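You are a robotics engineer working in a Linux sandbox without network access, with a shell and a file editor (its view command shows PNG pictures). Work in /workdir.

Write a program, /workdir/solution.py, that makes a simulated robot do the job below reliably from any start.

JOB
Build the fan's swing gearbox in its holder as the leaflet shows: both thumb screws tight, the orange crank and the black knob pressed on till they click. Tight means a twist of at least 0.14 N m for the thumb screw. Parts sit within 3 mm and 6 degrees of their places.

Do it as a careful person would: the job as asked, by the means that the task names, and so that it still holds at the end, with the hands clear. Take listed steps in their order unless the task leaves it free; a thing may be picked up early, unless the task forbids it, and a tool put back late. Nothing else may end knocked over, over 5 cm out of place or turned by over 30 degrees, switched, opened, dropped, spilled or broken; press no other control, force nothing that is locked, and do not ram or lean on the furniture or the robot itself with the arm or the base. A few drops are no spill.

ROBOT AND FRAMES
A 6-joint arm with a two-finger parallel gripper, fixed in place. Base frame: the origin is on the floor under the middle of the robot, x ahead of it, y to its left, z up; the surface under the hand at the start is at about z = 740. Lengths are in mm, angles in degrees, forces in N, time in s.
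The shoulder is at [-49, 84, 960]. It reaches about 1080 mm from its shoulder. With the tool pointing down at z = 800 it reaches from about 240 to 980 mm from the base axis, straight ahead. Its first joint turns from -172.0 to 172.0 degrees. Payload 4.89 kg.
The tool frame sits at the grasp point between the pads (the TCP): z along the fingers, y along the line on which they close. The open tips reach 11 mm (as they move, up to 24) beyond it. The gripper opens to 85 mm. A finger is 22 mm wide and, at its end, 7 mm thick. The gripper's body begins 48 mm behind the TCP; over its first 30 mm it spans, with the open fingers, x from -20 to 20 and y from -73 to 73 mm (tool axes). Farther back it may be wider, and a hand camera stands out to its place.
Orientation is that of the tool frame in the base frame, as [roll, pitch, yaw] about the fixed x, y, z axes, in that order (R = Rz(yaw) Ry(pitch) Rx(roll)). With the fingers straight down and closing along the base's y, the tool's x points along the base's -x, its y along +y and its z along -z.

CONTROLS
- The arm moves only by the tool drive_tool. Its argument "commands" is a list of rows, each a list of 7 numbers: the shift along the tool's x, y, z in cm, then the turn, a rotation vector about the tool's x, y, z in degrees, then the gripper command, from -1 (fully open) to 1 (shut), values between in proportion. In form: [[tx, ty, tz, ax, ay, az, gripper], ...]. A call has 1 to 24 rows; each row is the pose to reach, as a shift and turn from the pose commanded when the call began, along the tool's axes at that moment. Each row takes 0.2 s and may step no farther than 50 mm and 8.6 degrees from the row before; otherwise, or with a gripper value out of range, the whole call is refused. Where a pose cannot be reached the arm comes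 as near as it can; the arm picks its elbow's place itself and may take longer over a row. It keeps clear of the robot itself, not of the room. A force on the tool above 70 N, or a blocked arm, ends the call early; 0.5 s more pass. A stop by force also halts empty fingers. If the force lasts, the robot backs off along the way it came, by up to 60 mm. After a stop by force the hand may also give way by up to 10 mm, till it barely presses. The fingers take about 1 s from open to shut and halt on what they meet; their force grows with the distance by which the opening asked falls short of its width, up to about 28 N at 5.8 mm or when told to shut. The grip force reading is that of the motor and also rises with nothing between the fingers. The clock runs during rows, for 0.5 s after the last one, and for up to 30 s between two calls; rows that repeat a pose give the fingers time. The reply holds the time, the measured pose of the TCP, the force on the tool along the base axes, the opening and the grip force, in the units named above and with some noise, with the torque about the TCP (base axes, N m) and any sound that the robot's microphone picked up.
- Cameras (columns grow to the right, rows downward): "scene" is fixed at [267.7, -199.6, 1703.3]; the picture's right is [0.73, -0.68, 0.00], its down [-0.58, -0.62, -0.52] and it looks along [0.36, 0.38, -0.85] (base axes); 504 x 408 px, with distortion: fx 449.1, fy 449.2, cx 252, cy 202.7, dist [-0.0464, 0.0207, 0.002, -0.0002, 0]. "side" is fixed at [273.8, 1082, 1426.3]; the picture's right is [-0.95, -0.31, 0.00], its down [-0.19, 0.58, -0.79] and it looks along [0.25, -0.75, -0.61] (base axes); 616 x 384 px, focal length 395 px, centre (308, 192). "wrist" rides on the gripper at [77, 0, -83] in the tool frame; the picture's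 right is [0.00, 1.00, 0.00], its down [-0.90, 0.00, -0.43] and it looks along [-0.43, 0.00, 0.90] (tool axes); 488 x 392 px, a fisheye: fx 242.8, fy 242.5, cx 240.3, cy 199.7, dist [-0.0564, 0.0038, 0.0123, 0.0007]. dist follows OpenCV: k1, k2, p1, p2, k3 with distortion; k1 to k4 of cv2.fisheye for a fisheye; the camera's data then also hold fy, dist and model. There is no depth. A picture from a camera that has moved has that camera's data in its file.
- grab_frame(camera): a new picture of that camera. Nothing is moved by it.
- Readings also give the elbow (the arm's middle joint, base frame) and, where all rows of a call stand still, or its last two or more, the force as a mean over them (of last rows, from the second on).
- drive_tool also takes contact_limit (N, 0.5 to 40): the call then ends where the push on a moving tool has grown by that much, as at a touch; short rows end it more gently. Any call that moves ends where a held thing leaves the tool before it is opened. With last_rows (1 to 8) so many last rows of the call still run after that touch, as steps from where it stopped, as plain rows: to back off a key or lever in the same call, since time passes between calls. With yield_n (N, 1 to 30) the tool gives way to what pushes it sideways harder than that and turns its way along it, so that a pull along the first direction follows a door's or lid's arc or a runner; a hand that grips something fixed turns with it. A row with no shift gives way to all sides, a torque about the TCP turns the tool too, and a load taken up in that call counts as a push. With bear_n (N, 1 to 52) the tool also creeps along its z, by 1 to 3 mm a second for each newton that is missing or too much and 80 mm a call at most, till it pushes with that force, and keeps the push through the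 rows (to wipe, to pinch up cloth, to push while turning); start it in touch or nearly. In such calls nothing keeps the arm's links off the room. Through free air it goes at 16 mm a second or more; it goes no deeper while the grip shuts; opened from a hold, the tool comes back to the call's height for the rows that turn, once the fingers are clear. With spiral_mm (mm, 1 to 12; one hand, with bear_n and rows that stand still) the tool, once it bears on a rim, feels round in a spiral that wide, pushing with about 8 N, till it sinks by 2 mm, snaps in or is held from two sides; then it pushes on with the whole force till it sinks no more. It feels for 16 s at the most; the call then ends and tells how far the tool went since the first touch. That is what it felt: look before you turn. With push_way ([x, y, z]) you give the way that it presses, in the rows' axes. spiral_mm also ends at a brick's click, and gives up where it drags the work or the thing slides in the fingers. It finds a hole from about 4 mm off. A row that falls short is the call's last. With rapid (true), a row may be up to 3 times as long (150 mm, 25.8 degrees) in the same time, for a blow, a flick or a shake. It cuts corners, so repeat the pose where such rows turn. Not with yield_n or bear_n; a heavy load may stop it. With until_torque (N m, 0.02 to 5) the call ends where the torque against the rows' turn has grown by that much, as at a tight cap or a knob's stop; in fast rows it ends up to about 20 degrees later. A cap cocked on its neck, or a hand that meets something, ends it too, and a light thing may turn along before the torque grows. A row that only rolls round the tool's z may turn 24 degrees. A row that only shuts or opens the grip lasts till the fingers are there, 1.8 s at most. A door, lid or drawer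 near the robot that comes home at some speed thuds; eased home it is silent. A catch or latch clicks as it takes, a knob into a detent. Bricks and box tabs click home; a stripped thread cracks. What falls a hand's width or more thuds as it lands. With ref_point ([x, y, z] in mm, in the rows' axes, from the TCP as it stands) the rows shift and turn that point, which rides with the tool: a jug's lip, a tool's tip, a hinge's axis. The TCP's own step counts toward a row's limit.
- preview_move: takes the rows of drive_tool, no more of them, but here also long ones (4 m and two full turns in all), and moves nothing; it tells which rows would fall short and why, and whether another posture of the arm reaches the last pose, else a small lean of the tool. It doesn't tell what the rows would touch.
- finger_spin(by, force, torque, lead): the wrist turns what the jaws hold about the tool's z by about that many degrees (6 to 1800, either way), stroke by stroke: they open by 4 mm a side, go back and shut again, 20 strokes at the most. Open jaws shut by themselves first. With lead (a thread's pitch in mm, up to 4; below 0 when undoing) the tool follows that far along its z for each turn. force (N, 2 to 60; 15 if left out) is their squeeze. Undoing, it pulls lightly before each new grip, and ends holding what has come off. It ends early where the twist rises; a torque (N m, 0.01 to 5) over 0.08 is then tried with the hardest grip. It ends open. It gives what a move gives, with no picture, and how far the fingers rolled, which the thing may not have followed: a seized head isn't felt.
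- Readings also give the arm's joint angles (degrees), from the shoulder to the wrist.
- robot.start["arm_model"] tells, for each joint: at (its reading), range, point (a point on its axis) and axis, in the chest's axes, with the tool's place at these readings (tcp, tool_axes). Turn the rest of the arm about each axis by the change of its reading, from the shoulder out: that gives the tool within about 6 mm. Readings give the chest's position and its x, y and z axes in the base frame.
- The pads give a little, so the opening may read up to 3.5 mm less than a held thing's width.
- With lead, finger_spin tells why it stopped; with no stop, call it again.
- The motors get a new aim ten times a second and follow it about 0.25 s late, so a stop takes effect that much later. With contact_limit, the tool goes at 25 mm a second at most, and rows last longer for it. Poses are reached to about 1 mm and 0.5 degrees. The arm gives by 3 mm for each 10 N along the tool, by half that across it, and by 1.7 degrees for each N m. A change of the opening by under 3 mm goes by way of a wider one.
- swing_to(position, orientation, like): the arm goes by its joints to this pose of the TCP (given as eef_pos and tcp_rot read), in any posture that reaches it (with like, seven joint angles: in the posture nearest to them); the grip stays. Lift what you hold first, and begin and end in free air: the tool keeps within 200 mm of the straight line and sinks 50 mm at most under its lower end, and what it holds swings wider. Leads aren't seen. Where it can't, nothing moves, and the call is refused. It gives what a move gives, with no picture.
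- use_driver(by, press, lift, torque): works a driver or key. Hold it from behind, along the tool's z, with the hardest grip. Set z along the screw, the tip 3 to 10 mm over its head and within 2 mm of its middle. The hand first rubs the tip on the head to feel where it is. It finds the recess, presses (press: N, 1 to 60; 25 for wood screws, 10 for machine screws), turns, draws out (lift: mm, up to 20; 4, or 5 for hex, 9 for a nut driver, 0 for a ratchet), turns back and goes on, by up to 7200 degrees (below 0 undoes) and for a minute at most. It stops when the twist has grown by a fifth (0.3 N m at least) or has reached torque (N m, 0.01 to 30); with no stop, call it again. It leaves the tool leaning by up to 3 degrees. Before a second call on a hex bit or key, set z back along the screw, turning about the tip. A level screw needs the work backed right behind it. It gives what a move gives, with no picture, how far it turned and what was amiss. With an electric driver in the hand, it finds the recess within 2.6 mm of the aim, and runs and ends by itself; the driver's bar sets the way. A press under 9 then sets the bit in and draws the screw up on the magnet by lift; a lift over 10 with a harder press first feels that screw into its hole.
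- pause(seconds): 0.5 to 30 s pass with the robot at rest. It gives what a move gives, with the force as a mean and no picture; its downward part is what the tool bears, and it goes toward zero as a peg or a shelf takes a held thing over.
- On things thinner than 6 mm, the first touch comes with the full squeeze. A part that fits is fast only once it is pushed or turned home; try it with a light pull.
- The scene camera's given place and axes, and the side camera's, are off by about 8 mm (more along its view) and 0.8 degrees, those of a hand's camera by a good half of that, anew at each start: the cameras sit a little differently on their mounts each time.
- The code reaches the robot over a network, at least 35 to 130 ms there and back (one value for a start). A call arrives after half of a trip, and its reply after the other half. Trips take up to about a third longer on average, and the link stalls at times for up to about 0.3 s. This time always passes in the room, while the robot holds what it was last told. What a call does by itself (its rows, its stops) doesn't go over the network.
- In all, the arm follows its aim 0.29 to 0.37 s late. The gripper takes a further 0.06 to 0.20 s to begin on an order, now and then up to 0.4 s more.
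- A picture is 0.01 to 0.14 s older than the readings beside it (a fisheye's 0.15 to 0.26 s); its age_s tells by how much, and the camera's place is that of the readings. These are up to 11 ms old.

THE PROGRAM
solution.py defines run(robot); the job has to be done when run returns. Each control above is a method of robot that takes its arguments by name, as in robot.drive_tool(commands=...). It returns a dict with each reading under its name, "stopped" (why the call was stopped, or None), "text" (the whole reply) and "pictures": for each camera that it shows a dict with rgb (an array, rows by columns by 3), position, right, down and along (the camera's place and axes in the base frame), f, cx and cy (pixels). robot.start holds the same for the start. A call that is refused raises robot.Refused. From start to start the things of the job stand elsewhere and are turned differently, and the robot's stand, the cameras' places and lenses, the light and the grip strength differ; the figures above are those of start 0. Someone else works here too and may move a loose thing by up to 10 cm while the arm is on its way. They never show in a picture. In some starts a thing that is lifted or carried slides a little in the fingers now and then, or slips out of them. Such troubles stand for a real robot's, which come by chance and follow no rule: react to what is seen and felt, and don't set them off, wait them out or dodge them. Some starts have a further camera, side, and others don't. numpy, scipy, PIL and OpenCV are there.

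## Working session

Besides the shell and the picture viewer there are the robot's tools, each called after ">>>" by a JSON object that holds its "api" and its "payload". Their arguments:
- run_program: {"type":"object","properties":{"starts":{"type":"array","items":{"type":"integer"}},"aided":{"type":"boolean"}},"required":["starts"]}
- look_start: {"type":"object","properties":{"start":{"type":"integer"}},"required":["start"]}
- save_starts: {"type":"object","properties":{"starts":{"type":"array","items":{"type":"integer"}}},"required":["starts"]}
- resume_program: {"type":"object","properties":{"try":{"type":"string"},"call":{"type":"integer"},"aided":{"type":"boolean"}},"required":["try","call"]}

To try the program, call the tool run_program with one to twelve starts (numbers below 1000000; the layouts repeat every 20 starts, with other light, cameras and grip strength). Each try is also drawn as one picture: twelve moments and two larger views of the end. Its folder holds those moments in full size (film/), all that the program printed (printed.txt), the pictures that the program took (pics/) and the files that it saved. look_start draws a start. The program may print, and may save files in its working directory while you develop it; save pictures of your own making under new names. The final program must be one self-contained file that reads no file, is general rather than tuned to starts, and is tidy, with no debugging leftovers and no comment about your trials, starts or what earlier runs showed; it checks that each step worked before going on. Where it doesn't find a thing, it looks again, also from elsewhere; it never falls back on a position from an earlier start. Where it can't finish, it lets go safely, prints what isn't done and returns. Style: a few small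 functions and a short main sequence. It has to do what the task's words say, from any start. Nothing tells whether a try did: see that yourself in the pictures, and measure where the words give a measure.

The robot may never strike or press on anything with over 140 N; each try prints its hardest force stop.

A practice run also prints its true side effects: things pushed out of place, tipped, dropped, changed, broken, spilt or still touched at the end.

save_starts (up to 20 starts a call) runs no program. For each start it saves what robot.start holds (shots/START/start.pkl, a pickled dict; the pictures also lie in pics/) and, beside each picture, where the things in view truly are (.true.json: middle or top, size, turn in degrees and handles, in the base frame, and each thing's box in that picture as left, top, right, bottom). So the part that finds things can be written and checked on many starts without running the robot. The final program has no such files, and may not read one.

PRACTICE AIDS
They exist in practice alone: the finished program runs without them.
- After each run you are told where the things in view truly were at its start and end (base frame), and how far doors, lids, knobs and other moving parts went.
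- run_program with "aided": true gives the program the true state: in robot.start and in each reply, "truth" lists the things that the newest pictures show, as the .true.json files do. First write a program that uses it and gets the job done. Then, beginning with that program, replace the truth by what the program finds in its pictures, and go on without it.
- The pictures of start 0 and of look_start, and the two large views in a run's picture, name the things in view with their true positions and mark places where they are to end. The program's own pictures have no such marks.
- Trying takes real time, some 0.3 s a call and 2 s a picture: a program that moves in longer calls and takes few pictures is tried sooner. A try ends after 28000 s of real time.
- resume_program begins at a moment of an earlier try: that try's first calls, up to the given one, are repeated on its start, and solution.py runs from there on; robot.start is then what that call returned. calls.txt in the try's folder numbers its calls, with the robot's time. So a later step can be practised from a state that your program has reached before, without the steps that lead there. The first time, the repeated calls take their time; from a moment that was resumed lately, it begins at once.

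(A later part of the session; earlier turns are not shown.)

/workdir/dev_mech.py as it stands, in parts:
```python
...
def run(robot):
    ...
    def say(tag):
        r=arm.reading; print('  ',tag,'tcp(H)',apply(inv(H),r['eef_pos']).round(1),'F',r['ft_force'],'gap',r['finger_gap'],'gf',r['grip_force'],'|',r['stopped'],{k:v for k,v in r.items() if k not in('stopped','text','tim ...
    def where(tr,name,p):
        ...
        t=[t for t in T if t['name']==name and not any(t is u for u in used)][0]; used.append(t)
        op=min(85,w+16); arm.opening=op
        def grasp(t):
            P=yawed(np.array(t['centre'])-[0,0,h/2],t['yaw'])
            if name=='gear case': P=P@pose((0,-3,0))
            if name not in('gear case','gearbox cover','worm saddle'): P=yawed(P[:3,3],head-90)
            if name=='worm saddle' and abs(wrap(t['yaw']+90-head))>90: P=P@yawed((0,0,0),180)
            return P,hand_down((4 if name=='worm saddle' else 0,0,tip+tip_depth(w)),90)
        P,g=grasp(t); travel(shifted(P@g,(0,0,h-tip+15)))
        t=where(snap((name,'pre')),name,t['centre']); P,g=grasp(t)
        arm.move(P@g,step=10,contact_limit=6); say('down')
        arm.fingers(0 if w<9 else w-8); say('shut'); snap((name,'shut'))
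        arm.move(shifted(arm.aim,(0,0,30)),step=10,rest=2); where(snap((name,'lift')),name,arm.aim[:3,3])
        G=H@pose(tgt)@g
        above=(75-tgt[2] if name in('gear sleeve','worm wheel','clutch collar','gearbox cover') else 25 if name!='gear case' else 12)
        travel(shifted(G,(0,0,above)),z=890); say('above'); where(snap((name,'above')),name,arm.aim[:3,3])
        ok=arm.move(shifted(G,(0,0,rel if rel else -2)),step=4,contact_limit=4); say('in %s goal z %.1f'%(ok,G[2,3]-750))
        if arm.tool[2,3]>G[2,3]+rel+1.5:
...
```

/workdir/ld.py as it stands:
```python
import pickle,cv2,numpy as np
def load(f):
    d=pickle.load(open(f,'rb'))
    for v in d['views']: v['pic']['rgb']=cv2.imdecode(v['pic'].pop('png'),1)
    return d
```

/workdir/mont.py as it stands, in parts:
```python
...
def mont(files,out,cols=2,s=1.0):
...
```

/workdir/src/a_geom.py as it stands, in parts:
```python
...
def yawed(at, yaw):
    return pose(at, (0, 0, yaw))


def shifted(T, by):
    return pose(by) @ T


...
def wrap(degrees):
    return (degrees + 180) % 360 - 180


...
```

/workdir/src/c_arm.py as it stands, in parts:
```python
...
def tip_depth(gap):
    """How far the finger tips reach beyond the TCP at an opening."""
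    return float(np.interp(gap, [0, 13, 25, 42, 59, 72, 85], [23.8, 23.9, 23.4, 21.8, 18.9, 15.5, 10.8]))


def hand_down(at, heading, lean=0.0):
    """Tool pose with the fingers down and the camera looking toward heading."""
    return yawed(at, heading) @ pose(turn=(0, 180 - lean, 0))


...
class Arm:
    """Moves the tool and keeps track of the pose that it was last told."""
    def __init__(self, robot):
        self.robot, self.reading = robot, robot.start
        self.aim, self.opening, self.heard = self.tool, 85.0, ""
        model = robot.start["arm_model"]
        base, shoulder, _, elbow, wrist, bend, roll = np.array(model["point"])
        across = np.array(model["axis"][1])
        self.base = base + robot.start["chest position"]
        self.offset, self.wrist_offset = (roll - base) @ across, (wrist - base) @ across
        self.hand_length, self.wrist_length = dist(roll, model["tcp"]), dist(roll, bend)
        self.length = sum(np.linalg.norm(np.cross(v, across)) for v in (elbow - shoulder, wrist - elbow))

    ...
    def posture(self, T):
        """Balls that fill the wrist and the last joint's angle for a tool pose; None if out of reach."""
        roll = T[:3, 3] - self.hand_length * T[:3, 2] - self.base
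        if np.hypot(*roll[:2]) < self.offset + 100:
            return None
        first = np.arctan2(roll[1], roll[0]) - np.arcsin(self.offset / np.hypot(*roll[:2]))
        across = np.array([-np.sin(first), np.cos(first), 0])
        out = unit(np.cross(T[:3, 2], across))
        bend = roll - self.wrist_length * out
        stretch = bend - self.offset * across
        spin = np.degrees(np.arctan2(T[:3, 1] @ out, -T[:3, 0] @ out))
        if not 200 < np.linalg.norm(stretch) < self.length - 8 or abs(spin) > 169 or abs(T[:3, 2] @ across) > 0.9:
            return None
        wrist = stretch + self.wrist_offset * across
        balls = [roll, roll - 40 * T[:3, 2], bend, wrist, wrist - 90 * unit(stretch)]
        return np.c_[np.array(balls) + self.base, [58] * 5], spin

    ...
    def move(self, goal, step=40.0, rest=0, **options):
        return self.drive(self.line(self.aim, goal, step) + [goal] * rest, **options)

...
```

>>> {"api": "run_program", "payload": {"starts": [0], "aided": true}}

```text
start 0: the program ran to its end; ended at 350 s after 239 calls; force stops 0; side effects: none; picture: runs/007_start0/film.png
truly, at the start (base frame, mm): gear case middle [441.0, 519.0, 759.0], turned 129.0 degrees; brass bush middle [723.0, 156.0, 746.0], turned -82.0 degrees; brass bush middle [361.0, 199.0, 746.0], turned -68.0 degrees; worm saddle middle [611.0, 528.0, 750.0], turned -69.0 degrees; worm saddle middle [587.0, 616.0, 750.0], turned -35.0 degrees; large gear middle [498.0, 225.0, 767.0], turned 86.0 degrees; clutch spindle middle [700.0, 30.0, 780.0], turned -90.0 degrees; worm wheel middle [834.0, 76.0, 743.0], turned 34.0 degrees; clutch collar middle [610.0, 377.0, 743.0], turned -71.0 degrees; gear sleeve middle [772.0, -116.0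, 747.0], turned 51.0 degrees; worm shaft middle [660.0, 591.0, 756.0], turned -90.0 degrees; gearbox cover middle [547.0, 687.0, 746.0], turned -168.0 degrees; thumb screw middle [466.0, 47.0, 755.0], turned 175.0 degrees; thumb screw middle [625.0, -7.0, 755.0], turned -27.0 degrees; pull knob middle [470.0, 329.0, 751.0], turned -22.0 degrees; swing crank middle [492.0, 158.0, 749.0], turned 53.0 degrees
truly, at the end (base frame, mm): gear case middle [441.0, 519.0, 759.0], turned 129.0 degrees; brass bush middle [753.0, 229.0, 746.0], turned -81.0 degrees; worm saddle middle [610.0, 284.0, 754.0], turned -94.0 degrees; worm saddle middle [599.0, 280.0, 754.0], turned -93.0 degrees; large gear middle [611.0, 231.0, 779.0], turned 90.0 degrees; clutch spindle middle [604.0, 276.0, 773.0], turned -94.0 degrees; worm wheel middle [605.0, 272.0, 768.0], turned 29.0 degrees; clutch collar middle [544.0, 307.0, 749.0], turned -85.0 degrees; gear sleeve middle [611.0, 230.0, 775.0], turned 56.0 degrees; worm shaft middle [660.0, 591.0, 756.0], turned -90.0 degrees; gearbox cover middle [548.0, 688.0, 746.0], turned -168.0 degrees; thumb screw middle [466.0, 47.0, 755.0], turned 175.0 degrees; thumb screw middle [625.0, -7.0, 755.0], turned -27.0 degrees; pull knob middle [470.0, 329.0, 751.0], turned -22.0 degrees; swing crank middle [492.0, 158.0, 749.0], turned 53.0 degrees; leaflet middle [891.0, 356.0, 873.0], turned -93.0 degrees
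ap 17.1 gf 17.3 | None {}
   truth(H) [-9.9 -0.2 79. ] tool [ 0.4 -0.  21.7] -71.0 0
   in False goal z 54.6 tcp(H) [-10.9  -0.6  85.2] F [0.4, 0.5, 0.7] gap 17.1 gf 17.6 | stopped in row 6: the force on the tool changed by as much as was asked; the commanded pose now lies on the row's line, as far along as the tool got {'stopped in row 6': "the force on the tool changed by as much as was asked; the commanded pose now lies on the row's line, as far along as the tool got"}
   truth(H) [-10.9  -1.2  63. ] tool [ 0.6 -0.1 22.2] -71.0 0
   spiral tcp(H) [-10.2  -1.9  84.2] F [-0.8, 1.1, 6.1] gap 17.1 gf 17.1 | None {'the tool went since the first touch': [-1.8, -1.0, -0.5]}
gles: [12.6, 27.7, 0.0, 103.9, 131.9, 89.6, 12.8]
elbow: [251.6, 49.7, 1335.4]
joints allow a turn about the tool's z of: [160.0, -180.0]
the tool went since the first touch: [-1.8, -1.0, -0.5]
chest position: [-0.2, -0.1, 960.1]
chest axes: [[1.0, 0.0, 0.0001], [0.0, 1.0, 0.0], [-0.0001, 0.0, 1.0]]
   in2 tcp(H) [-9.9 -1.5 84.5] F [0.0, 0.4, 2.2] gap 17.1 gf 17.9 | stopped in row 3: the force on the tool changed by as much as was asked; the commanded pose now lies on the row's line, as far along as the tool got {'stopped in row 3': "the force on the tool changed by as much as was asked; the commanded pose now lies on the row's line, as far along as the tool got"}
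   truth(H) [-9.9 -3.2 63. ] tool [ 1.   0.4 21.7] -72.0 0
   open tcp(H) [-9.5 -2.4 83.8] F [-0.6, 0.6, 0.5] gap 23.6 gf 0.0 | None {}
   truth(H) [-56.4 -65.9  -1. ] tool [64.3 47.3 99.9] -85.0 90
gearbox cover
   truth(H) [-436.3  -60.3   -4. ] tool [-0.1  0.1 39.7] -168.0 0
   down tcp(H) [-436.2  -61.5    9.6] F [-0.2, -0.7, 1.2] gap 71.9 gf 0.4 | None {}
   shut tcp(H) [-436.7  -61.7   14.4] F [-0.3, 0.6, -0.4] gap 51.5 gf 0.1 | stopped in row 2: the held thing left the tool; the commanded pose is now the measured one {'stopped in row 2': 'the held thing left the tool; the commanded pose is now the measured one'}
   truth(H) [-437.3  -59.2   -4. ] tool [-0.7  1.2 48.4] -168.0 0
   above tcp(H) [-0.7 -0.5 95.4] F [0.3, -0.4, -0.4] gap 47.4 gf 0.0 | None {}
   truth(H) [-437.3  -59.2   -4. ] tool [ 58.6 436.6  99.5] -168.0 0
   in True goal z 58.4 tcp(H) [-1.1 -0.1 56.1] F [0.1, 0.2, -0.4] gap 47.4 gf 0.1 | None {}
   truth(H) [-437.3  -59.2   -4. ] tool [ 59.2 436.2  60.3] -168.0 0
   open tcp(H) [-1.1  0.  56.2] F [0.1, -0.8, 0.0] gap 60.8 gf 0.0 | None {}
   truth(H) [-437.3  -59.2   -4. ] tool [ 58.5 437.2 104.3] -168.0 0
```

```bash
cd /workdir && sed -e 's/{.stopped.*//' -e 's/the force on the tool changed.*//' runs/007_start0/printed.txt | cut -c1-220 | head -70
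```

```text
gear case
   truth(H) [-269.1 -167.4    9. ] tool [-2.7  1.7 77.6] 129.0 0
   down tcp(H) [-272.5 -166.7   58.4] F [0.7, 0.3, -0.3] gap 72.2 gf 0.0 | None {'out of reach, approached as far as the arm can': 'row 4 (row 4: joint 6 at its end (1 is at the shoulder); short by 10.0 mm and 1.0 degree
   shut tcp(H) [-272.5 -166.7   58.3] F [0.3, -0.9, -1.0] gap 48.6 gf 0.0 | None {}
   truth(H) [-269.1 -167.4    9. ] tool [-2.5  1.9 79.3] 129.0 0
   above tcp(H) [-0.8 -0.1 50.9] F [0.6, 0.4, 0.7] gap 48.6 gf 0.1 | None {}
   truth(H) [-269.1 -167.4    9. ] tool [166.7 268.7  41.5] 129.0 0
   in True goal z 39.4 tcp(H) [ 0.1 -0.1 38.1] F [0.2, 0.2, 0.8] gap 48.6 gf 0.1 | None {}
   truth(H) [-269.1 -167.4    9. ] tool [167.  269.4  29.7] 129.0 0
   open tcp(H) [ 0.1 -0.1 38.2] F [0.5, -0.5, 0.7] gap 61.2 gf 0.1 | None {}
   truth(H) [-269.1 -167.4    9. ] tool [166.7 269.5  92.3] 129.0 0
brass bush
   truth(H) [ 25.1 141.5  -4. ] tool [-29.1  70.5  45.2] -84.0 0
   down tcp(H) [ 43.3 134.5  25.8] F [0.1, 1.0, -0.6] gap 27.3 gf 0.1 | stopped in row 7: 
   shut tcp(H) [ 43.4 134.6  24.8] F [-1.0, 0.7, -0.2] gap 4.7 gf 0.0 | None {}
   truth(H) [ 23.1 142.5  -4. ] tool [-8.6 20.5 58.7] -81.0 0
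   above tcp(H) [-10.1   0.1  57.9] F [0.3, -0.4, 0.0] gap 4.7 gf 0.0 | None {}
   truth(H) [ 23.1 142.5  -4. ] tool [-142.3  -33.1   62.5] -81.0 0
   in True goal z 33.9 tcp(H) [-11.   -0.3  32.5] F [0.0, 0.6, 0.2] gap 4.7 gf 0.1 | None {}
   truth(H) [ 23.1 142.5  -4. ] tool [-142.6  -34.    37. ] -81.0 0
   open tcp(H) [-11.   -0.2  32.4] F [-0.3, 0.2, 0.3] gap 16.9 gf 0.1 | None {}
   truth(H) [ 23.1 142.5  -4. ] tool [-142.9  -33.5  104.8] -81.0 0
brass bush
   truth(H) [  50.4 -249.7   -4. ] tool [-1.3 -0.4 45.8] -68.0 0
   down tcp(H) [  49.4 -250.3   20. ] F [-0.1, 0.5, 0.1] gap 27.7 gf 0.0 | None {}
   shut tcp(H) [  49.4 -250.3   19.9] F [-0.2, 0.0, -0.1] gap 11.8 gf 19.9 | None {}
   truth(H) [  49.4 -250.7   26. ] tool [-0.3 -0.  23.6] -69.0 0
   above tcp(H) [17.7  0.4 59.7] F [-0.4, 0.5, 0.1] gap 11.8 gf 20.2 | None {}
   truth(H) [17.1  0.6 36. ] tool [-0.2  0.6 23.7] -69.0 0
   in True goal z 33.9 tcp(H) [16.5  0.9 31.8] F [-0.4, 0.2, -0.1] gap 11.8 gf 20.1 | None {}
   truth(H) [17.1  1.6  8. ] tool [-0.6 -0.5 23.9] -69.0 0
   open tcp(H) [16.5  0.9 31.9] F [-0.3, -0.5, 0.6] gap 16.6 gf 0.0 | None {}
   truth(H) [17.1  1.6  6. ] tool [ 0.2 -0.7 94.5] -72.0 0
worm saddle
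   truth(H) [-276.9    2.6    0. ] tool [ 0.3  3.7 48.6] -69.0 0
   down tcp(H) [-272.5    3.5   22.4] F [-0.6, -0.3, 0.1] gap 23.5 gf 0.1 | None {}
   shut tcp(H) [-272.5    3.5   22.5] F [-0.7, 0.4, 0.6] gap 17.0 gf 27.7 | None {}
   truth(H) [-273.9    4.6   29. ] tool [-1.4  0.1 22.9] -69.0 0
   above tcp(H) [-26.5  27.1  75.1] F [0.6, -0.2, -0.9] gap 17.0 gf 28.0 | None {}
   truth(H) [-26.7  27.9  53. ] tool [-0.8  0.2 22.1] -90.0 0
   in True goal z 49.9 tcp(H) [-26.7  25.9  47.8] F [0.7, 0.3, -0.1] gap 17.0 gf 27.6 | None {}
   truth(H) [-26.7  26.9  25. ] tool [-1.1 -0.  22.7] -90.0 0
   open tcp(H) [-26.7  25.8  47.7] F [-0.3, -0.9, 0.4] gap 17.0 gf 17.4 | None {}
   truth(H) [-26.7  27.9  77. ] tool [-1.4  0.2 22.7] -90.0 0
worm saddle
   truth(H) [-365.1  -20.8    0. ] tool [-0.   4.5 47.8] -35.0 0
   down tcp(H) [-362.7  -17.2   22.4] F [-0.5, 0.2, 0.6] gap 24.2 gf 0.1 | None {}
   shut tcp(H) [-362.7  -17.2   22.4] F [0.3, -0.2, -0.2] gap 16.7 gf 27.6 | None {}
   truth(H) [-363.   -17.8   30. ] tool [-0.1  0.4 22.4] -34.0 0
   above tcp(H) [-28.6 -26.8  74. ] F [-0.5, 0.3, 0.5] gap 16.7 gf 28.3 | None {}
   truth(H) [-28.1 -26.1  52. ] tool [-0.7 -0.5 22. ] -89.0 0
   in True goal z 49.9 tcp(H) [-27.3 -25.7  48.5] F [0.3, 0.6, -0.3] gap 16.7 gf 27.9 | None {}
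   truth(H) [-27.1 -25.1  26. ] tool [-0.6 -0.2 22.6] -89.0 0
   open tcp(H) [-27.3 -25.7  48.6] F [0.4, 0.4, -0.1] gap 16.7 gf 16.8 | None {}
   truth(H) [-30.9  -1.1   4. ] tool [-24.8   4.1  96.1] -97.0 90
clutch spindle
   truth(H) [221.7  88.2  30. ] tool [-0.2 -0.2 70.3] -90.0 0
   down tcp(H) [221.7  88.1  58. ] F [-0.4, -0.7, 0.3] gap 22.3 gf 0.0 | None {}
   shut tcp(H) [221.7  88.1  58. ] F [-0.1, -0.7, -0.3] gap 6.1 gf 26.0 | None {}
   truth(H) [221.7  88.2  61. ] tool [ 0.3  0.2 27.6] -90.0 0
   above tcp(H) [-9.5  0.4 89.9] F [-0.5, 0.6, -0.1] gap 6.1 gf 26.0 | None {}
   truth(H) [-8.9  0.8 62. ] tool [-0.4 -0.6 27.9] -90.0 0
   in True goal z 63.8 tcp(H) [-9.5  0.1 61.4] F [0.6, -0.8, -0.7] gap 6.1 gf 27.0 | None {}
   truth(H) [-8.9 -0.2 34. ] tool [ 0.2 -0.6 27.5] -90.0 0
   open tcp(H) [-9.5 -0.  61.5] F [0.0, -0.2, 0.0] gap 10.8 gf 0.1 | None {}
   truth(H) [-8.9 -0.2 31. ] tool [ 0.6 -1.  69.5] -91.0 0
large gear
   truth(H) [  25.3 -112.5   17. ] tool [-0.   0.4 67.1] 86.0 0
   down tcp(H) [  25.6 -112.3   45.9] F [-0.3, 0.6, -0.3] gap 21.8 gf 0.1 | None {}
   shut tcp(H) [  25.6 -112.4   45.9] F [-0.4, 0.3, 0.3] gap 5.9 gf 25.6 | None {}
```

```bash
cd /workdir && cat > t1.py <<'E'
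from ld import *
exec(open('src/a_geom.py').read()+open('src/c_arm.py').read())
class R: pass
R.start=pickle.load(open('shots/1/start.pkl','rb'))
print(R.start['arm_model'])
arm=Arm(R)
d=load('runs/006_start1/data.pkl')
for v in d['views'][:30]:
    arm.reading=v['reading']; p=arm.posture(arm.tool)
    print(v['reading']['joint angles'],None if p is None else round(p[1],1),v['reading']["joints allow a turn about the tool's z of"])
E
python3 t1.py; grep -m1 "out of reach" runs/007_start0/printed.txt
```

```text
{'at': [58.94, 12.11, 0.0, 97.47, 109.58, 90.0, 58.94], 'range': [[-170.0, 170.0], [-95.0, 112.0], [0.0, 0.0], [2.0, 164.0], [-66.0, 273.0], [-170.0, 170.0], [-175.0, 175.0]], 'point': [[60.0, 0.0, 0.0], [-58.2, 71.2, 0.0], [-58.2, 71.2, 0.0], [100.0, 80.0, 415.5], [290.5, 396.4, 284.2], [181.8, 461.9, 284.2], [233.3, 547.5, 184.2]], 'axis': [[0.0, 0.0, 1.0], [-0.8566, 0.5159, 0.0], [0.0, 0.0, 0.0], [-0.8566, 0.5159, 0.0], [0.8566, -0.5159, 0.0], [-0.5159, -0.8566, 0.0], [0.0, 0.0, -1.0]], 'slides': [False, False, False, False, False, False, False], 'tcp': [233.3, 547.5, 42.1], 'tool_axes': [[-1.0, 0.0, 0.0], [0.0, 1.0, 0.0], [0.0, 0.0, -1.0]]}
[60.2, 8.8, 0.0, 95.6, 104.2, 90.1, -13.7] -13.7 [180.0, -160.0]
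[88.1, 56.4, 0.0, 40.0, 96.4, 90.0, 43.0] 43.0 [130.0, -210.0]
[74.2, 32.3, 0.0, 83.0, 115.3, 90.0, 29.1] 29.1 [140.0, -200.0]
[55.3, 18.0, 0.0, 104.8, 122.9, 89.9, 10.2] 10.2 [160.0, -180.0]
[35.1, 12.0, 0.0, 112.3, 124.5, 90.3, -9.5] -9.7 [180.0, -160.0]
[38.1, 39.0, 0.0, 71.7, 110.8, 90.3, -6.6] -6.6 [180.0, -160.0]
[52.5, 44.3, 0.0, 62.0, 106.3, 90.3, 7.3] 7.3 [160.0, -180.0]
[67.2, 58.0, 0.0, 37.2, 95.2, 89.8, 22.1] 22.2 [150.0, -190.0]
[77.8, 57.7, 0.0, 37.7, 95.5, 89.8, 32.7] 32.8 [140.0, -200.0]
[63.5, 43.0, 0.0, 75.7, 118.7, 89.9, -10.4] -10.4 [180.0, -160.0]
[60.1, 39.2, 0.0, 83.0, 122.4, 89.9, 66.2] 66.3 [100.0, -240.0]
[60.4, 34.9, 0.0, 90.7, 125.5, 90.1, 126.5] 126.5 [40.0, -300.0]
[71.2, 39.5, 0.0, 87.3, 132.5, 114.5, 76.1] 72.3 [100.0, -250.0]
[61.1, 33.7, 0.0, 104.3, 162.5, 84.5, -11.8] -11.0 [180.0, -160.0]
[54.7, 38.0, 0.0, 86.8, 120.4, 65.4, -100.4] -96.6 [270.0, -70.0]
[66.5, 39.3, 0.0, 82.9, 122.3, 90.1, -87.6] -87.6 [260.0, -80.0]
[65.3, 35.7, 0.0, 89.4, 125.1, 90.0, -138.4] -138.4 [310.0, -30.0]
[82.3, 83.0, 0.0, 2.8, 86.1, 90.1, 35.8] 35.8 [140.0, -210.0]
[84.8, 68.8, 0.0, 33.9, 102.7, 89.9, 40.0] 40.0 [130.0, -210.0]
[76.7, 30.4, 0.0, 103.5, 134.0, 89.9, 31.9] 31.9 [140.0, -200.0]
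[80.1, 26.3, 0.0, 110.4, 136.8, 89.9, 35.2] 35.2 [140.0, -210.0]
[82.2, 80.6, 0.0, 12.7, 113.2, 87.1, -7.8] -7.6 [180.0, -160.0]
[82.3, 84.8, 0.0, 2.6, 102.9, 87.6, 2.2] 2.4 [170.0, -170.0]
[72.4, 52.7, 0.0, 64.7, 117.5, 90.0, 27.5] 27.4 [140.0, -200.0]
[74.5, 46.7, 0.0, 76.3, 123.1, 90.0, 29.5] 29.5 [140.0, -200.0]
[69.5, 80.1, 0.0, 3.5, 83.7, 89.9, 24.5] 24.5 [150.0, -200.0]
[71.1, 64.3, 0.0, 41.2, 105.6, 90.0, 26.1] 26.1 [140.0, -200.0]
[68.7, 80.8, 0.0, 4.6, 93.3, 89.1, -0.2] -0.1 [170.0, -170.0]
[68.2, 82.5, 0.0, 3.2, 89.3, 89.6, 13.6] 13.7 [160.0, -180.0]
[58.1, 36.0, 0.0, 99.8, 135.9, 90.0, 12.7] 12.7 [160.0, -180.0]
   down tcp(H) [-272.5 -166.7   58.4] F [0.7, 0.3, -0.3] gap 72.2 gf 0.0 | None {'out of reach, approached as far as the arm can': 'row 4 (row 4: joint 6 at its end (1 is at the shoulder); short by 10.0 mm and 1.0 degrees)'}
```

```bash
cd /workdir && python3 - <<'E'
s=open('src/c_arm.py').read()
s=s.replace('''        across = np.array(model["axis"][1])
''','''        across, along = np.array(model["axis"][1]), np.array(model["axis"][6])
        roll = roll + (bend - roll) @ along * along
''')
s=s.replace("balls = [roll, roll - 40 * T[:3, 2], bend,","balls = [roll + 30 * T[:3, 2], roll - 20 * T[:3, 2], bend,")
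open('src/c_arm.py','w').write(s)
s=open('dev_mech.py').read()
s=s.replace('''P=yawed(P[:3,3],head-90)
            if name=='worm saddle' and abs(wrap(t['yaw']+90-head))>90: P=P@yawed((0,0,0),180)
            return P,hand_down((4 if name=='worm saddle' else 0,0,tip+tip_depth(w)),90)''','''P=yawed(P[:3,3],head-90)
            g=lambda a:hand_down((4 if name=='worm saddle' else 0,0,tip+tip_depth(w)),a)
            spin=lambda G:abs((arm.posture(G) or (0,999))[1])
            if name=='worm saddle': P=min((P,P@yawed((0,0,0),180)),key=lambda P:spin(P@g(180)))
            return P,min((g(180),g(0)),key=lambda g:spin(P@g)>150)''')
s=s.replace("'|',r['stopped'],{k:v for k,v in r.items() if","'|',(r['stopped'] or '')[:50],{k:v for k,v in r.items() if not k.startswith('stopped') and")
s=s.replace("P,g=grasp(t)\n        arm.move(P@g","P,g=grasp(t)\n        arm.move(shifted(P@g,(0,0,h-tip+10)));arm.move(P@g")
open('dev_mech.py','w').write(s)
E
python3 t1.py | sed -n '12,24p'; cat src/a_geom.py src/c_arm.py dev_mech.py > solution.py
```

```text
[60.1, 39.2, 0.0, 83.0, 122.4, 89.9, 66.2] 66.3 [100.0, -240.0]
[60.4, 34.9, 0.0, 90.7, 125.5, 90.1, 126.5] 126.5 [40.0, -300.0]
[71.2, 39.5, 0.0, 87.3, 132.5, 114.5, 76.1] 76.0 [100.0, -250.0]
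[61.1, 33.7, 0.0, 104.3, 162.5, 84.5, -11.8] -11.8 [180.0, -160.0]
[54.7, 38.0, 0.0, 86.8, 120.4, 65.4, -100.4] -100.4 [270.0, -70.0]
[66.5, 39.3, 0.0, 82.9, 122.3, 90.1, -87.6] -87.6 [260.0, -80.0]
[65.3, 35.7, 0.0, 89.4, 125.1, 90.0, -138.4] -138.4 [310.0, -30.0]
[82.3, 83.0, 0.0, 2.8, 86.1, 90.1, 35.8] None [140.0, -210.0]
[84.8, 68.8, 0.0, 33.9, 102.7, 89.9, 40.0] 40.0 [130.0, -210.0]
[76.7, 30.4, 0.0, 103.5, 134.0, 89.9, 31.9] 31.8 [140.0, -200.0]
[80.1, 26.3, 0.0, 110.4, 136.8, 89.9, 35.2] 35.2 [140.0, -210.0]
[82.2, 80.6, 0.0, 12.7, 113.2, 87.1, -7.8] None [180.0, -160.0]
[82.3, 84.8, 0.0, 2.6, 102.9, 87.6, 2.2] None [170.0, -170.0]
```

>>> {"api": "run_program", "payload": {"starts": [0], "aided": true}}

```text
start 0: the program ran to its end; ended at 340 s after 253 calls; force stops 0; side effects: none; picture: runs/008_start0/film.png
truly, at the start (base frame, mm): gear case middle [441.0, 519.0, 759.0], turned 129.0 degrees; brass bush middle [723.0, 156.0, 746.0], turned -82.0 degrees; brass bush middle [361.0, 199.0, 746.0], turned -68.0 degrees; worm saddle middle [611.0, 528.0, 750.0], turned -69.0 degrees; worm saddle middle [587.0, 616.0, 750.0], turned -35.0 degrees; large gear middle [498.0, 225.0, 767.0], turned 86.0 degrees; clutch spindle middle [700.0, 30.0, 780.0], turned -90.0 degrees; worm wheel middle [834.0, 76.0, 743.0], turned 34.0 degrees; clutch collar middle [610.0, 377.0, 743.0], turned -71.0 degrees; gear sleeve middle [772.0, -116.0, 747.0], turned 51.0 degrees; worm shaft middle [660.0, 591.0, 756.0], turned -90.0 degrees; gearbox cover middle [547.0, 687.0, 746.0], turned -168.0 degrees; thumb screw middle [466.0, 47.0, 755.0], turned 175.0 degrees; thumb screw middle [625.0, -7.0, 755.0], turned -27.0 degrees; pull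 knob middle [470.0, 329.0, 751.0], turned -22.0 degrees; swing crank middle [492.0, 158.0, 749.0], turned 53.0 degrees
truly, at the end (base frame, mm): gear case middle [613.0, 250.0, 769.0], turned -90.0 degrees; worm saddle middle [637.0, 280.0, 778.0], turned -90.0 degrees; worm saddle middle [584.0, 280.0, 778.0], turned 90.0 degrees; large gear middle [611.0, 235.0, 784.0], turned 86.0 degrees; clutch spindle middle [611.0, 261.0, 787.0], turned -85.0 degrees; worm wheel middle [611.0, 261.0, 777.0], turned 35.0 degrees; clutch collar middle [611.0, 261.0, 784.0], turned -71.0 degrees; worm shaft middle [611.0, 280.0, 776.0], turned -90.0 degrees; gearbox cover middle [611.0, 252.0, 794.0], turned -89.0 degrees; thumb screw middle [466.0, 47.0, 755.0], turned 175.0 degrees; thumb screw middle [625.0, -7.0, 755.0], turned -27.0 degrees; pull knob middle [470.0, 329.0, 751.0], turned -22.0 degrees; swing crank middle [492.0, 158.0, 749.0], turned 53.0 degrees; leaflet middle [891.0, 356.0, 873.0], turned -93.0 degrees
 [-30.9  -0.1  50. ] tool [-0.5 -0.6 10.7] -90.0 15
   in False goal z 35.6 tcp(H) [-30.7   0.3  45.6] F [0.5, -0.3, -0.6] gap 74.4 gf 27.2 | stopped in row 6: the force on the tool changed by {}
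   truth(H) [-30.9  -0.1  35. ] tool [-0.2  0.4 10.6] -90.0 15
   spiral tcp(H) [-27.9   0.5  36.7] F [0.2, 1.1, 1.3] gap 74.4 gf 27.1 | stopped in row 3: it sank and bears again, or is h {'the tool went since the first touch': [-0.2, -2.8, 0.2]}
l's z of: [250.0, -100.0]
the tool went since the first touch: [-0.2, -2.8, 0.2]
chest position: [-0.1, -0.1, 960.1]
chest axes: [[1.0, -0.0001, 0.0], [0.0001, 1.0, 0.0], [0.0, 0.0, 1.0]]
stopped in row 3: it sank and bears again, or is held from two sides; the commanded pose is now the measured one
   truth(H) [-27.9   0.9  26. ] tool [ 0.1 -0.3 10.8] -90.0 15
   open tcp(H) [-27.9   0.5  36.8] F [0.1, -0.5, -0.1] gap 78.7 gf 0.2 |  {}
   truth(H) [-28.9   0.9  26. ] tool [-0.6 -0.2 73.5] -90.0 15
clutch collar
   truth(H) [-125.9    0.6   -7. ] tool [-0.3  0.1 41.1] -71.0 0
   down tcp(H) [-125.8    0.9   15.1] F [0.5, -0.4, 0.1] gap 33.6 gf 0.0 |  {}
   shut tcp(H) [-125.8    0.9   15. ] F [-0.5, -0.4, -0.3] gap 18.2 gf 21.4 |  {}
   truth(H) [-125.9    0.6   23. ] tool [-1.1 -0.3 21.4] -71.0 0
   above tcp(H) [-10.3  -0.3  99.7] F [0.1, 0.1, -0.3] gap 18.2 gf 20.8 |  {}
   truth(H) [-10.9  -0.2  78. ] tool [-0.6 -0.1 21.7] -72.0 0
   in False goal z 54.6 tcp(H) [-9.7  0.1 55.3] F [-0.6, -1.1, 1.4] gap 18.2 gf 20.5 | stopped in row 12: the force on the tool changed b {}
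   truth(H) [-10.9  -0.2  34. ] tool [-1.2  0.3 21.4] -72.0 0
   open tcp(H) [-9.7  0.1 55.4] F [0.0, -0.5, 0.3] gap 22.7 gf 0.2 |  {}
   truth(H) [-8.9 -0.2 33. ] tool [ 1.  -0.1 66.7] -71.0 0
gearbox cover
   truth(H) [-436.3  -60.3   -4. ] tool [ 0.4 -0.7 41.2] -168.0 0
   down tcp(H) [-436.6  -60.7   10.7] F [0.5, -0.7, -0.2] gap 72.0 gf 0.0 |  {}
   shut tcp(H) [-436.6  -60.7   10.8] F [1.0, 0.3, -0.4] gap 56.3 gf 26.6 |  {}
   truth(H) [-436.3  -60.3   26. ] tool [-0.3 -0.3 14.9] -168.0 0
   above tcp(H) [-0.3  0.7 95.5] F [0.6, -0.3, -0.3] gap 56.3 gf 26.8 |  {}
   truth(H) [-0.9  0.7 81. ] tool [-0.6 -0.1 14.5] -90.0 0
   in False goal z 58.4 tcp(H) [-0.4  1.1 58.7] F [-0.1, -0.3, 0.8] gap 56.3 gf 27.2 | stopped in row 10: the force on the tool changed b {}
   truth(H) [-0.9  0.7 44. ] tool [-0.6  0.5 14.7] -89.0 0
   open tcp(H) [-0.4  1.2 58.7] F [0.6, -0.6, 0.2] gap 61.3 gf 0.1 |  {}
   truth(H) [-0.9  0.7 44. ] tool [-1.  -0.2 55.9] -89.0 0
```

```bash
cd /workdir && cut -c1-200 runs/008_start0/printed.txt | head -120
```

```text
gear case
   truth(H) [-269.1 -167.4    9. ] tool [ 0.7 -2.7 52.7] 129.0 0
   down tcp(H) [-270.7 -165.7   29.9] F [0.7, 0.3, -0.3] gap 72.2 gf 0.0 |  {}
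   shut tcp(H) [-270.7 -165.7   30. ] F [0.4, -1.0, -1.0] gap 56.2 gf 27.2 |  {}
   truth(H) [-268.1 -167.4   39. ] tool [-0.4 -3.1 20.7] 129.0 0
   above tcp(H) [ 0.4 -1.1 51.3] F [-0.2, -0.6, -1.4] gap 56.2 gf 27.3 |  {}
   truth(H) [ 0.1  1.7 30. ] tool [-0.3 -2.8 21.3] -90.0 0
   in False goal z 39.4 tcp(H) [ 0.   0.1 46.9] F [-0.1, -0.3, 0.3] gap 56.2 gf 27.3 | stopped in row 4: the force on the tool changed by {}
   truth(H) [-0.9  2.7 26. ] tool [-0.9 -2.6 20.9] -90.0 0
   spiral tcp(H) [ 0.9  0.1 39.8] F [-1.2, -0.4, 1.3] gap 56.2 gf 26.4 | stopped in row 3: it sank and bears again, or is h {'the tool went since the first touch': [0.0, -1.0, -6.9]}
 the tool's z of: [250.0, -90.0]
the tool went since the first touch: [0.0, -1.0, -6.9]
chest position: [-0.1, -0.1, 960.1]
chest axes: [[1.0, 0.0, 0.0], [0.0, 1.0, 0.0], [0.0, 0.0, 1.0]]
stopped in row 3: it sank and bears again, or is held from two sides; the commanded pose is now the measured one
   truth(H) [ 0.1  2.7 19. ] tool [-0.9 -2.5 20.8] -90.0 0
   open tcp(H) [ 0.9  0.2 39.8] F [0.1, 0.4, -0.4] gap 61.3 gf 0.2 |  {}
   truth(H) [ 0.1  2.7 19. ] tool [-2.  -2.  80.7] -90.0 0
brass bush
   truth(H) [ 95.9 112.   -4. ] tool [-0.2 -0.2 45.4] -82.0 0
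   down tcp(H) [ 95.7 112.1  19.6] F [-0.2, -0.1, -0.8] gap 28.2 gf 0.0 |  {}
   shut tcp(H) [ 95.7 112.   19.6] F [0.4, 0.3, -0.6] gap 11.6 gf 17.6 |  {}
   truth(H) [ 95.9 112.   26. ] tool [ 0.3  0.2 23.8] -82.0 0
   above tcp(H) [-9.5  0.8 58.7] F [0.1, 0.0, -0.3] gap 11.6 gf 17.4 |  {}
   truth(H) [-9.9  0.8 35. ] tool [-0.4 -0.1 23.7] -83.0 0
   in False goal z 33.9 tcp(H) [-9.9  0.1 37.6] F [0.0, -0.2, 0.7] gap 11.6 gf 17.7 | stopped in row 7: the force on the tool changed by {}
   truth(H) [-9.9 -0.2 14. ] tool [-0.   0.2 23.6] -84.0 1
   spiral tcp(H) [-7.  -0.4 34.2] F [0.6, 0.0, 0.5] gap 11.5 gf 17.5 | stopped in row 3: it sank and bears again, or is h {'the tool went since the first touch': [-0.6, -2.7, 0.1]}
ol's z of: [250.0, -90.0]
the tool went since the first touch: [-0.6, -2.7, 0.1]
chest position: [-0.1, -0.1, 960.1]
chest axes: [[1.0, -0.0001, 0.0], [0.0001, 1.0, 0.0], [0.0, 0.0, 1.0]]
stopped in row 3: it sank and bears again, or is held from two sides; the commanded pose is now the measured one
   truth(H) [-8.9 -0.2 11. ] tool [-0.8  0.1 23.2] -90.0 8
   open tcp(H) [-7.9 -0.1 34.2] F [0.4, 0.1, -0.2] gap 16.6 gf 0.1 |  {}
   truth(H) [-8.9 -0.2 10. ] tool [-0.2  0.2 90.2] -90.0 0
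brass bush
   truth(H) [  50.4 -249.7   -4. ] tool [ 0.5 -0.8 45.2] -68.0 0
   down tcp(H) [  50.6 -249.6   19.7] F [-0.6, 1.1, 0.1] gap 28.0 gf 0.1 |  {}
   shut tcp(H) [  50.2 -249.8   19.7] F [-0.2, -0.4, 0.5] gap 12.4 gf 19.4 |  {}
   truth(H) [  50.4 -249.7   25. ] tool [ 0.1 -0.3 23.8] -68.0 0
   above tcp(H) [16.4  1.1 58.7] F [0.0, -0.7, -0.5] gap 12.4 gf 19.2 |  {}
   truth(H) [16.1  0.6 35. ] tool [-0.3  0.5 23.7] -68.0 0
   in False goal z 33.9 tcp(H) [16.6  0.3 38.3] F [0.6, 0.1, -0.2] gap 12.4 gf 19.6 | stopped in row 7: the force on the tool changed by {}
   truth(H) [16.1  0.6 15. ] tool [-0.5 -0.3 23.3] -65.0 6
   spiral tcp(H) [18.8 -0.9 34.1] F [-0.4, -0.2, 2.1] gap 11.4 gf 19.7 | stopped in row 3: it sank and bears again, or is h {'the tool went since the first touch': [-1.0, -2.1, -3.9]}
l's z of: [250.0, -90.0]
the tool went since the first touch: [-1.0, -2.1, -3.9]
chest position: [-0.1, -0.1, 960.1]
chest axes: [[1.0, -0.0001, 0.0], [0.0001, 1.0, 0.0], [0.0, 0.0, 1.0]]
stopped in row 3: it sank and bears again, or is held from two sides; the commanded pose is now the measured one
   truth(H) [18.1 -0.4 12. ] tool [-0.2 -0.4 22.1] -54.0 10
   open tcp(H) [18.3 -0.8 34.1] F [-0.5, 0.7, -0.6] gap 16.9 gf 0.2 |  {}
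   truth(H) [17.1 -0.4 10. ] tool [-0.9 -0.2 90. ] -54.0 0
worm saddle
   truth(H) [-276.9    2.6    0. ] tool [-3.9 -0.4 49.5] -69.0 0
   down tcp(H) [-272.9    3.9   20.9] F [0.0, -0.9, -0.1] gap 24.2 gf 0.0 |  {}
   shut tcp(H) [-272.8    3.9   21.3] F [-0.3, 0.3, -0.4] gap 7.6 gf 28.0 |  {}
   truth(H) [-276.9    2.6   29. ] tool [-3.9 -0.2 22.2] -69.0 0
   above tcp(H) [-27.1  27.3  75.1] F [0.1, -0.1, 0.0] gap 7.6 gf 28.0 |  {}
   truth(H) [-31.7  26.9  53. ] tool [-4.6  0.4 22.1] -89.0 0
   in False goal z 49.9 tcp(H) [-27.1  27.3  69.3] F [1.0, 0.8, 0.1] gap 7.6 gf 27.9 | stopped in row 4: the force on the tool changed by {}
   truth(H) [-31.7  26.9  48. ] tool [-4.6  0.4 21.3] -89.0 0
   spiral tcp(H) [-24.7  26.8  49.4] F [-0.9, 0.2, 1.3] gap 7.6 gf 27.8 | stopped in row 3: it sank and bears again, or is h {'the tool went since the first touch': [-0.5, -2.4, -19.9]}
he tool's z of: [250.0, -90.0]
the tool went since the first touch: [-0.5, -2.4, -19.9]
chest position: [-0.1, -0.1, 960.1]
chest axes: [[1.0, 0.0, 0.0], [0.0, 1.0, 0.0], [0.0, 0.0, 1.0]]
stopped in row 3: it sank and bears again, or is held from two sides; the commanded pose is now the measured one
   truth(H) [-28.7  26.9  28. ] tool [-4.   0.1 21.4] -89.0 0
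   open tcp(H) [-24.7  26.9  49.4] F [0.0, 0.2, 0.4] gap 13.4 gf 0.1 |  {}
   truth(H) [-28.7  26.9  28. ] tool [-4.2  0.5 72.3] -89.0 0
worm saddle
   truth(H) [-365.1  -20.8    0. ] tool [-3.5  0.1 48.8] -35.0 0
   down tcp(H) [-367.4  -24.2   22. ] F [-0.6, 0.2, -0.8] gap 24.3 gf 0.1 |  {}
   shut tcp(H) [-367.4  -24.2   21.9] F [-0.2, 0.0, 0.2] gap 7.6 gf 27.8 |  {}
   truth(H) [-365.1  -20.8   29. ] tool [-4.3 -0.2 22.4] -35.0 0
   above tcp(H) [-25.5 -26.   74.6] F [0.2, -0.1, 0.8] gap 7.6 gf 27.6 |  {}
   truth(H) [-30.1 -26.1  53. ] tool [-4.6  0.1 21.6] 90.0 0
   in False goal z 49.9 tcp(H) [-26.1 -26.8  49.7] F [-0.5, -0.2, 0.7] gap 7.6 gf 28.1 | stopped in row 7: the force on the tool changed by {}
   truth(H) [-30.1 -27.1  28. ] tool [-4.   0.3 21.7] 90.0 0
   open tcp(H) [-26.1 -26.8  49.7] F [-0.7, 0.1, -0.8] gap 13.2 gf 0.0 |  {}
   truth(H) [-30.1 -27.1  28. ] tool [-4.   0.5 71.9] 90.0 0
clutch spindle
   truth(H) [221.7  88.2  30. ] tool [ 0.1  0.3 69.8] -90.0 0
   down tcp(H) [221.   88.2  58.3] F [0.5, 0.3, 0.6] gap 21.9 gf 0.1 |  {}
   shut tcp(H) [221.   88.2  58.2] F [-0.3, -1.2, -0.5] gap 6.0 gf 26.1 |  {}
   truth(H) [221.7  88.2  60. ] tool [ 0.1  0.4 27.8] -90.0 0
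   above tcp(H) [-11.3   1.   89.3] F [0.0, 0.1, 0.1] gap 6.0 gf 26.5 |  {}
   truth(H) [-10.9   0.8  61. ] tool [ 0.3  0.3 28.3] -90.0 0
   in False goal z 63.8 tcp(H) [-9.9 -0.3 65.2] F [0.4, 1.1, 1.5] gap 6.0 gf 26.2 | stopped in row 7: the force on the tool changed by {}
   truth(H) [-8.9 -0.2 37. ] tool [ 0.9 -0.1 28.2] -90.0 0
   open tcp(H) [-9.9 -0.4 65.2] F [-0.3, 0.1, -0.7] gap 10.7 gf 0.0 |  {}
   truth(H) [-8.9 -0.2 37. ] tool [ 0.9 -0.1 63. ] -90.0 0
large gear
   truth(H) [  25.3 -112.5   17. ] tool [ 0.   0.3 66.1] 86.0 0
   down tcp(H) [  24.4 -112.8   46.2] F [-0.1, 0.2, -0.4] gap 22.1 gf 0.0 |  {}
   shut tcp(H) [  24.4 -112.9   46.1] F [0.0, -0.5, -0.4] gap 6.2 gf 25.8 |  {}
   truth(H) [  25.3 -112.5   47. ] tool [ 0.3 -0.2 28.7] 86.0 0
   above tcp(H) [16.1  0.1 86.3] F [-0.2, 0.1, -0.1] gap 6.2 gf 26.2 |  {}
   truth(H) [17.1 -0.4 58. ] tool [ 0.9  0.6 28.3] 86.0 0
   in False goal z 60.8 tcp(H) [16.3 -0.2 62. ] F [-0.5, 0.0, 0.4] gap 6.2 gf 25.8 | stopped in row 7: the force on the tool changed by {}
   truth(H) [17.1 -0.4 34. ] tool [ 0.7  0.3 28. ] 86.0 0
   open tcp(H) [16.3 -0.2 62. ] F [0.4, -0.1, -0.1] gap 10.8 gf 0.0 |  {}
   truth(H) [17.1 -0.4 33. ] tool [ 0.3  0.8 66.7] 86.0 0
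gear sleeve
   truth(H) [368.2 159.1  -3. ] tool [ 0.1 -0.2 46.6] 51.0 0
   down tcp(H) [368.3 159.9  18.6] F [0.0, -0.8, 0.3] gap 28.0 gf 0.2 |  {}
   shut tcp(H) [368.3 159.9  18.6] F [0.9, -0.8, -0.3] gap 11.8 gf 19.6 |  {}
   truth(H) [368.2 160.1  27. ] tool [ 0.2 -0.4 21.5] 51.0 0
   above tcp(H) [ 16.4   0.3 104.1] F [0.7, -0.5, 0.3] gap 11.8 gf 20.0 |  {}
   truth(H) [17.1  0.6 83. ] tool [ 0.7 -0.3 21.1] 51.0 0
   in False goal z 49.9 tcp(H) [15.5 -0.3 50.5] F [0.8, -0.7, 0.6] gap 11.8 gf 18.9 | stopped in row 15: the force on the tool changed b {}
   truth(H) [16.1 -0.4 30. ] tool [ 0.6  0.1 20.5] 51.0 0
   open tcp(H) [15.5 -0.3 50.5] F [-0.1, 0.4, 0.3] gap 17.0 gf 0.1 |  {}
   truth(H) [16.1 -0.4 29. ] tool [ 1.3 -0.6 70.5] 51.0 0
worm wheel
   truth(H) [176.7 222.5  -7. ] tool [-0.1  1.  42.7] 34.0 0
   down tcp(H) [177.1 222.1  13.7] F [-0.4, 0.0, 0.1] gap 44.7 gf 0.0 |  {}
   shut tcp(H) [177.1 222.1  13.7] F [0.3, -0.9, -0.4] gap 29.2 gf 27.3 |  {}
```

View /workdir/runs/008_start0/film.png

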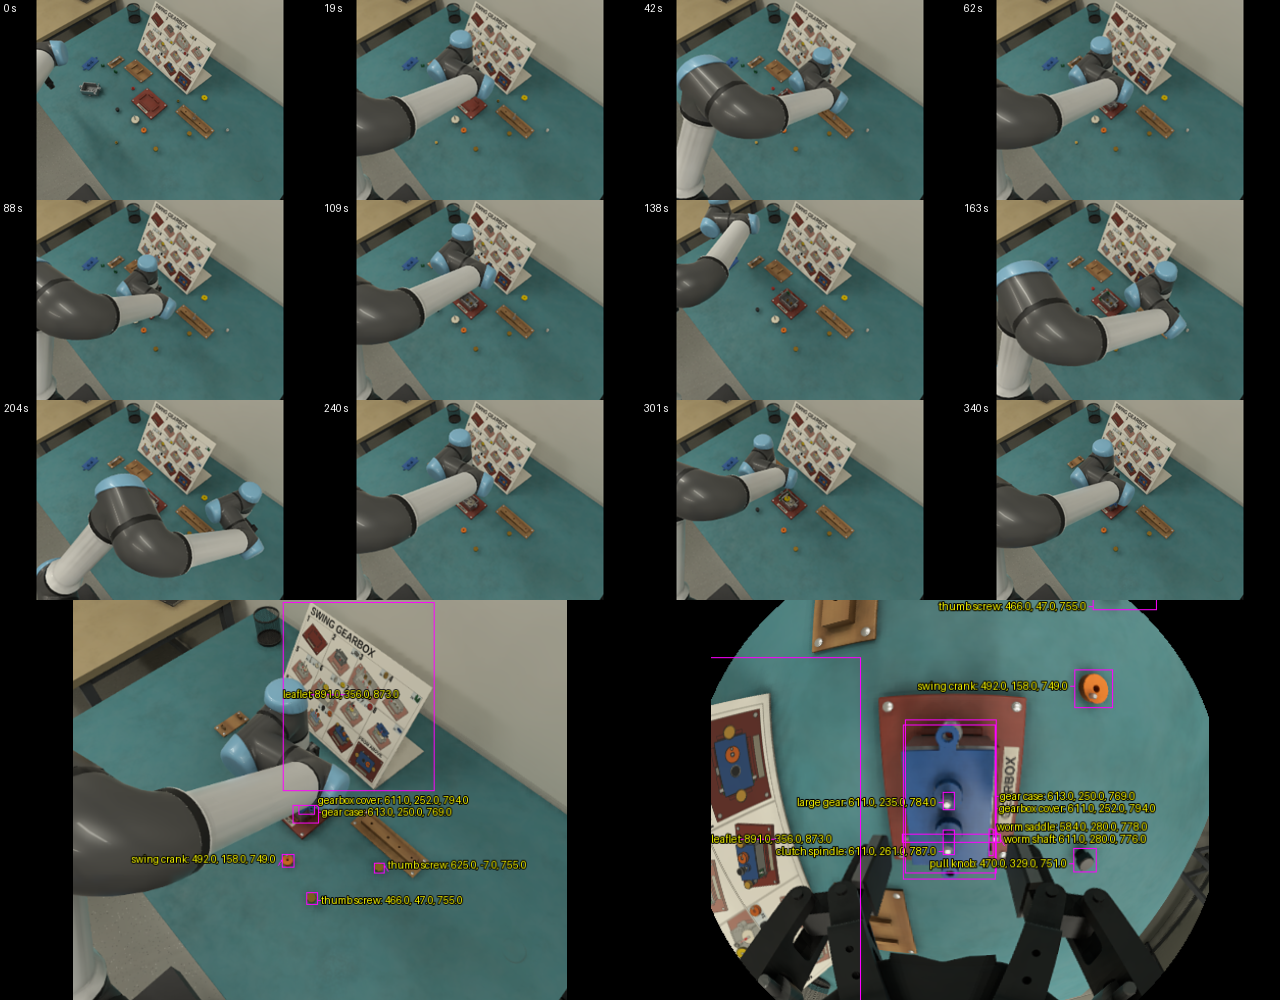

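```bash
cd /workdir && cut -c1-200 runs/008_start0/printed.txt | sed -n '121,136p'; python3 -c "
from ld import *; from mont import mont
d=load('runs/008_start0/data.pkl')
mont([v['pic']['rgb'][70:290,100:380,::-1] for v in d['views'] if v['tag'][1]=='above'],'v/a.png',4,1.4)
"; tail -3 runs/008_start0/calls.txt
```

```text
   truth(H) [176.7 222.5  24. ] tool [-0.5 -0.6 20.3] 34.0 0
   above tcp(H) [-10.4  -1.1 100. ] F [-0.3, 0.8, 0.2] gap 29.2 gf 26.5 |  {}
   truth(H) [-10.9  -1.2  80. ] tool [-0.4  0.1 20. ] 35.0 0
   in False goal z 46.9 tcp(H) [-9.6 -0.5 55.6] F [0.4, 0.6, 0.8] gap 29.2 gf 27.0 | stopped in row 12: the force on the tool changed b {}
   truth(H) [-10.9  -0.2  35. ] tool [-1.3 -0.3 20.6] 35.0 0
   spiral tcp(H) [-9.1 -5.2 56.4] F [2.0, -1.2, 0.3] gap 29.2 gf 27.6 | stopped in row 3: it sank and bears again, or is h {'the tool went since the first touch': [-4.9, -0.6, 0.6]}
 the tool's z of: [250.0, -90.0]
the tool went since the first touch: [-4.9, -0.6, 0.6]
chest position: [-0.1, -0.1, 960.1]
chest axes: [[1.0, 0.0, 0.0], [0.0, 1.0, 0.0], [0.0, 0.0, 1.0]]
stopped in row 3: it sank and bears again, or is held from two sides; the commanded pose is now the measured one
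   in2 tcp(H) [-9.5 -4.7 56.3] F [1.9, -0.9, -0.1] gap 29.2 gf 27.3 | stopped in row 1: the force on the tool changed by {}
   truth(H) [-9.9 -4.2 36. ] tool [-0.3 -0.4 20.4] 35.0 1
   open tcp(H) [-10.   -5.3  55.7] F [0.2, -0.4, -1.2] gap 34.0 gf 0.0 |  {}
   truth(H) [-9.9 -1.2 26. ] tool [ 1.1 -3.5 73.3] 35.0 0
worm shaft
251 338.0 s drive_tool
252 339.8 s drive_tool
253 339.9 s grab_frame
```

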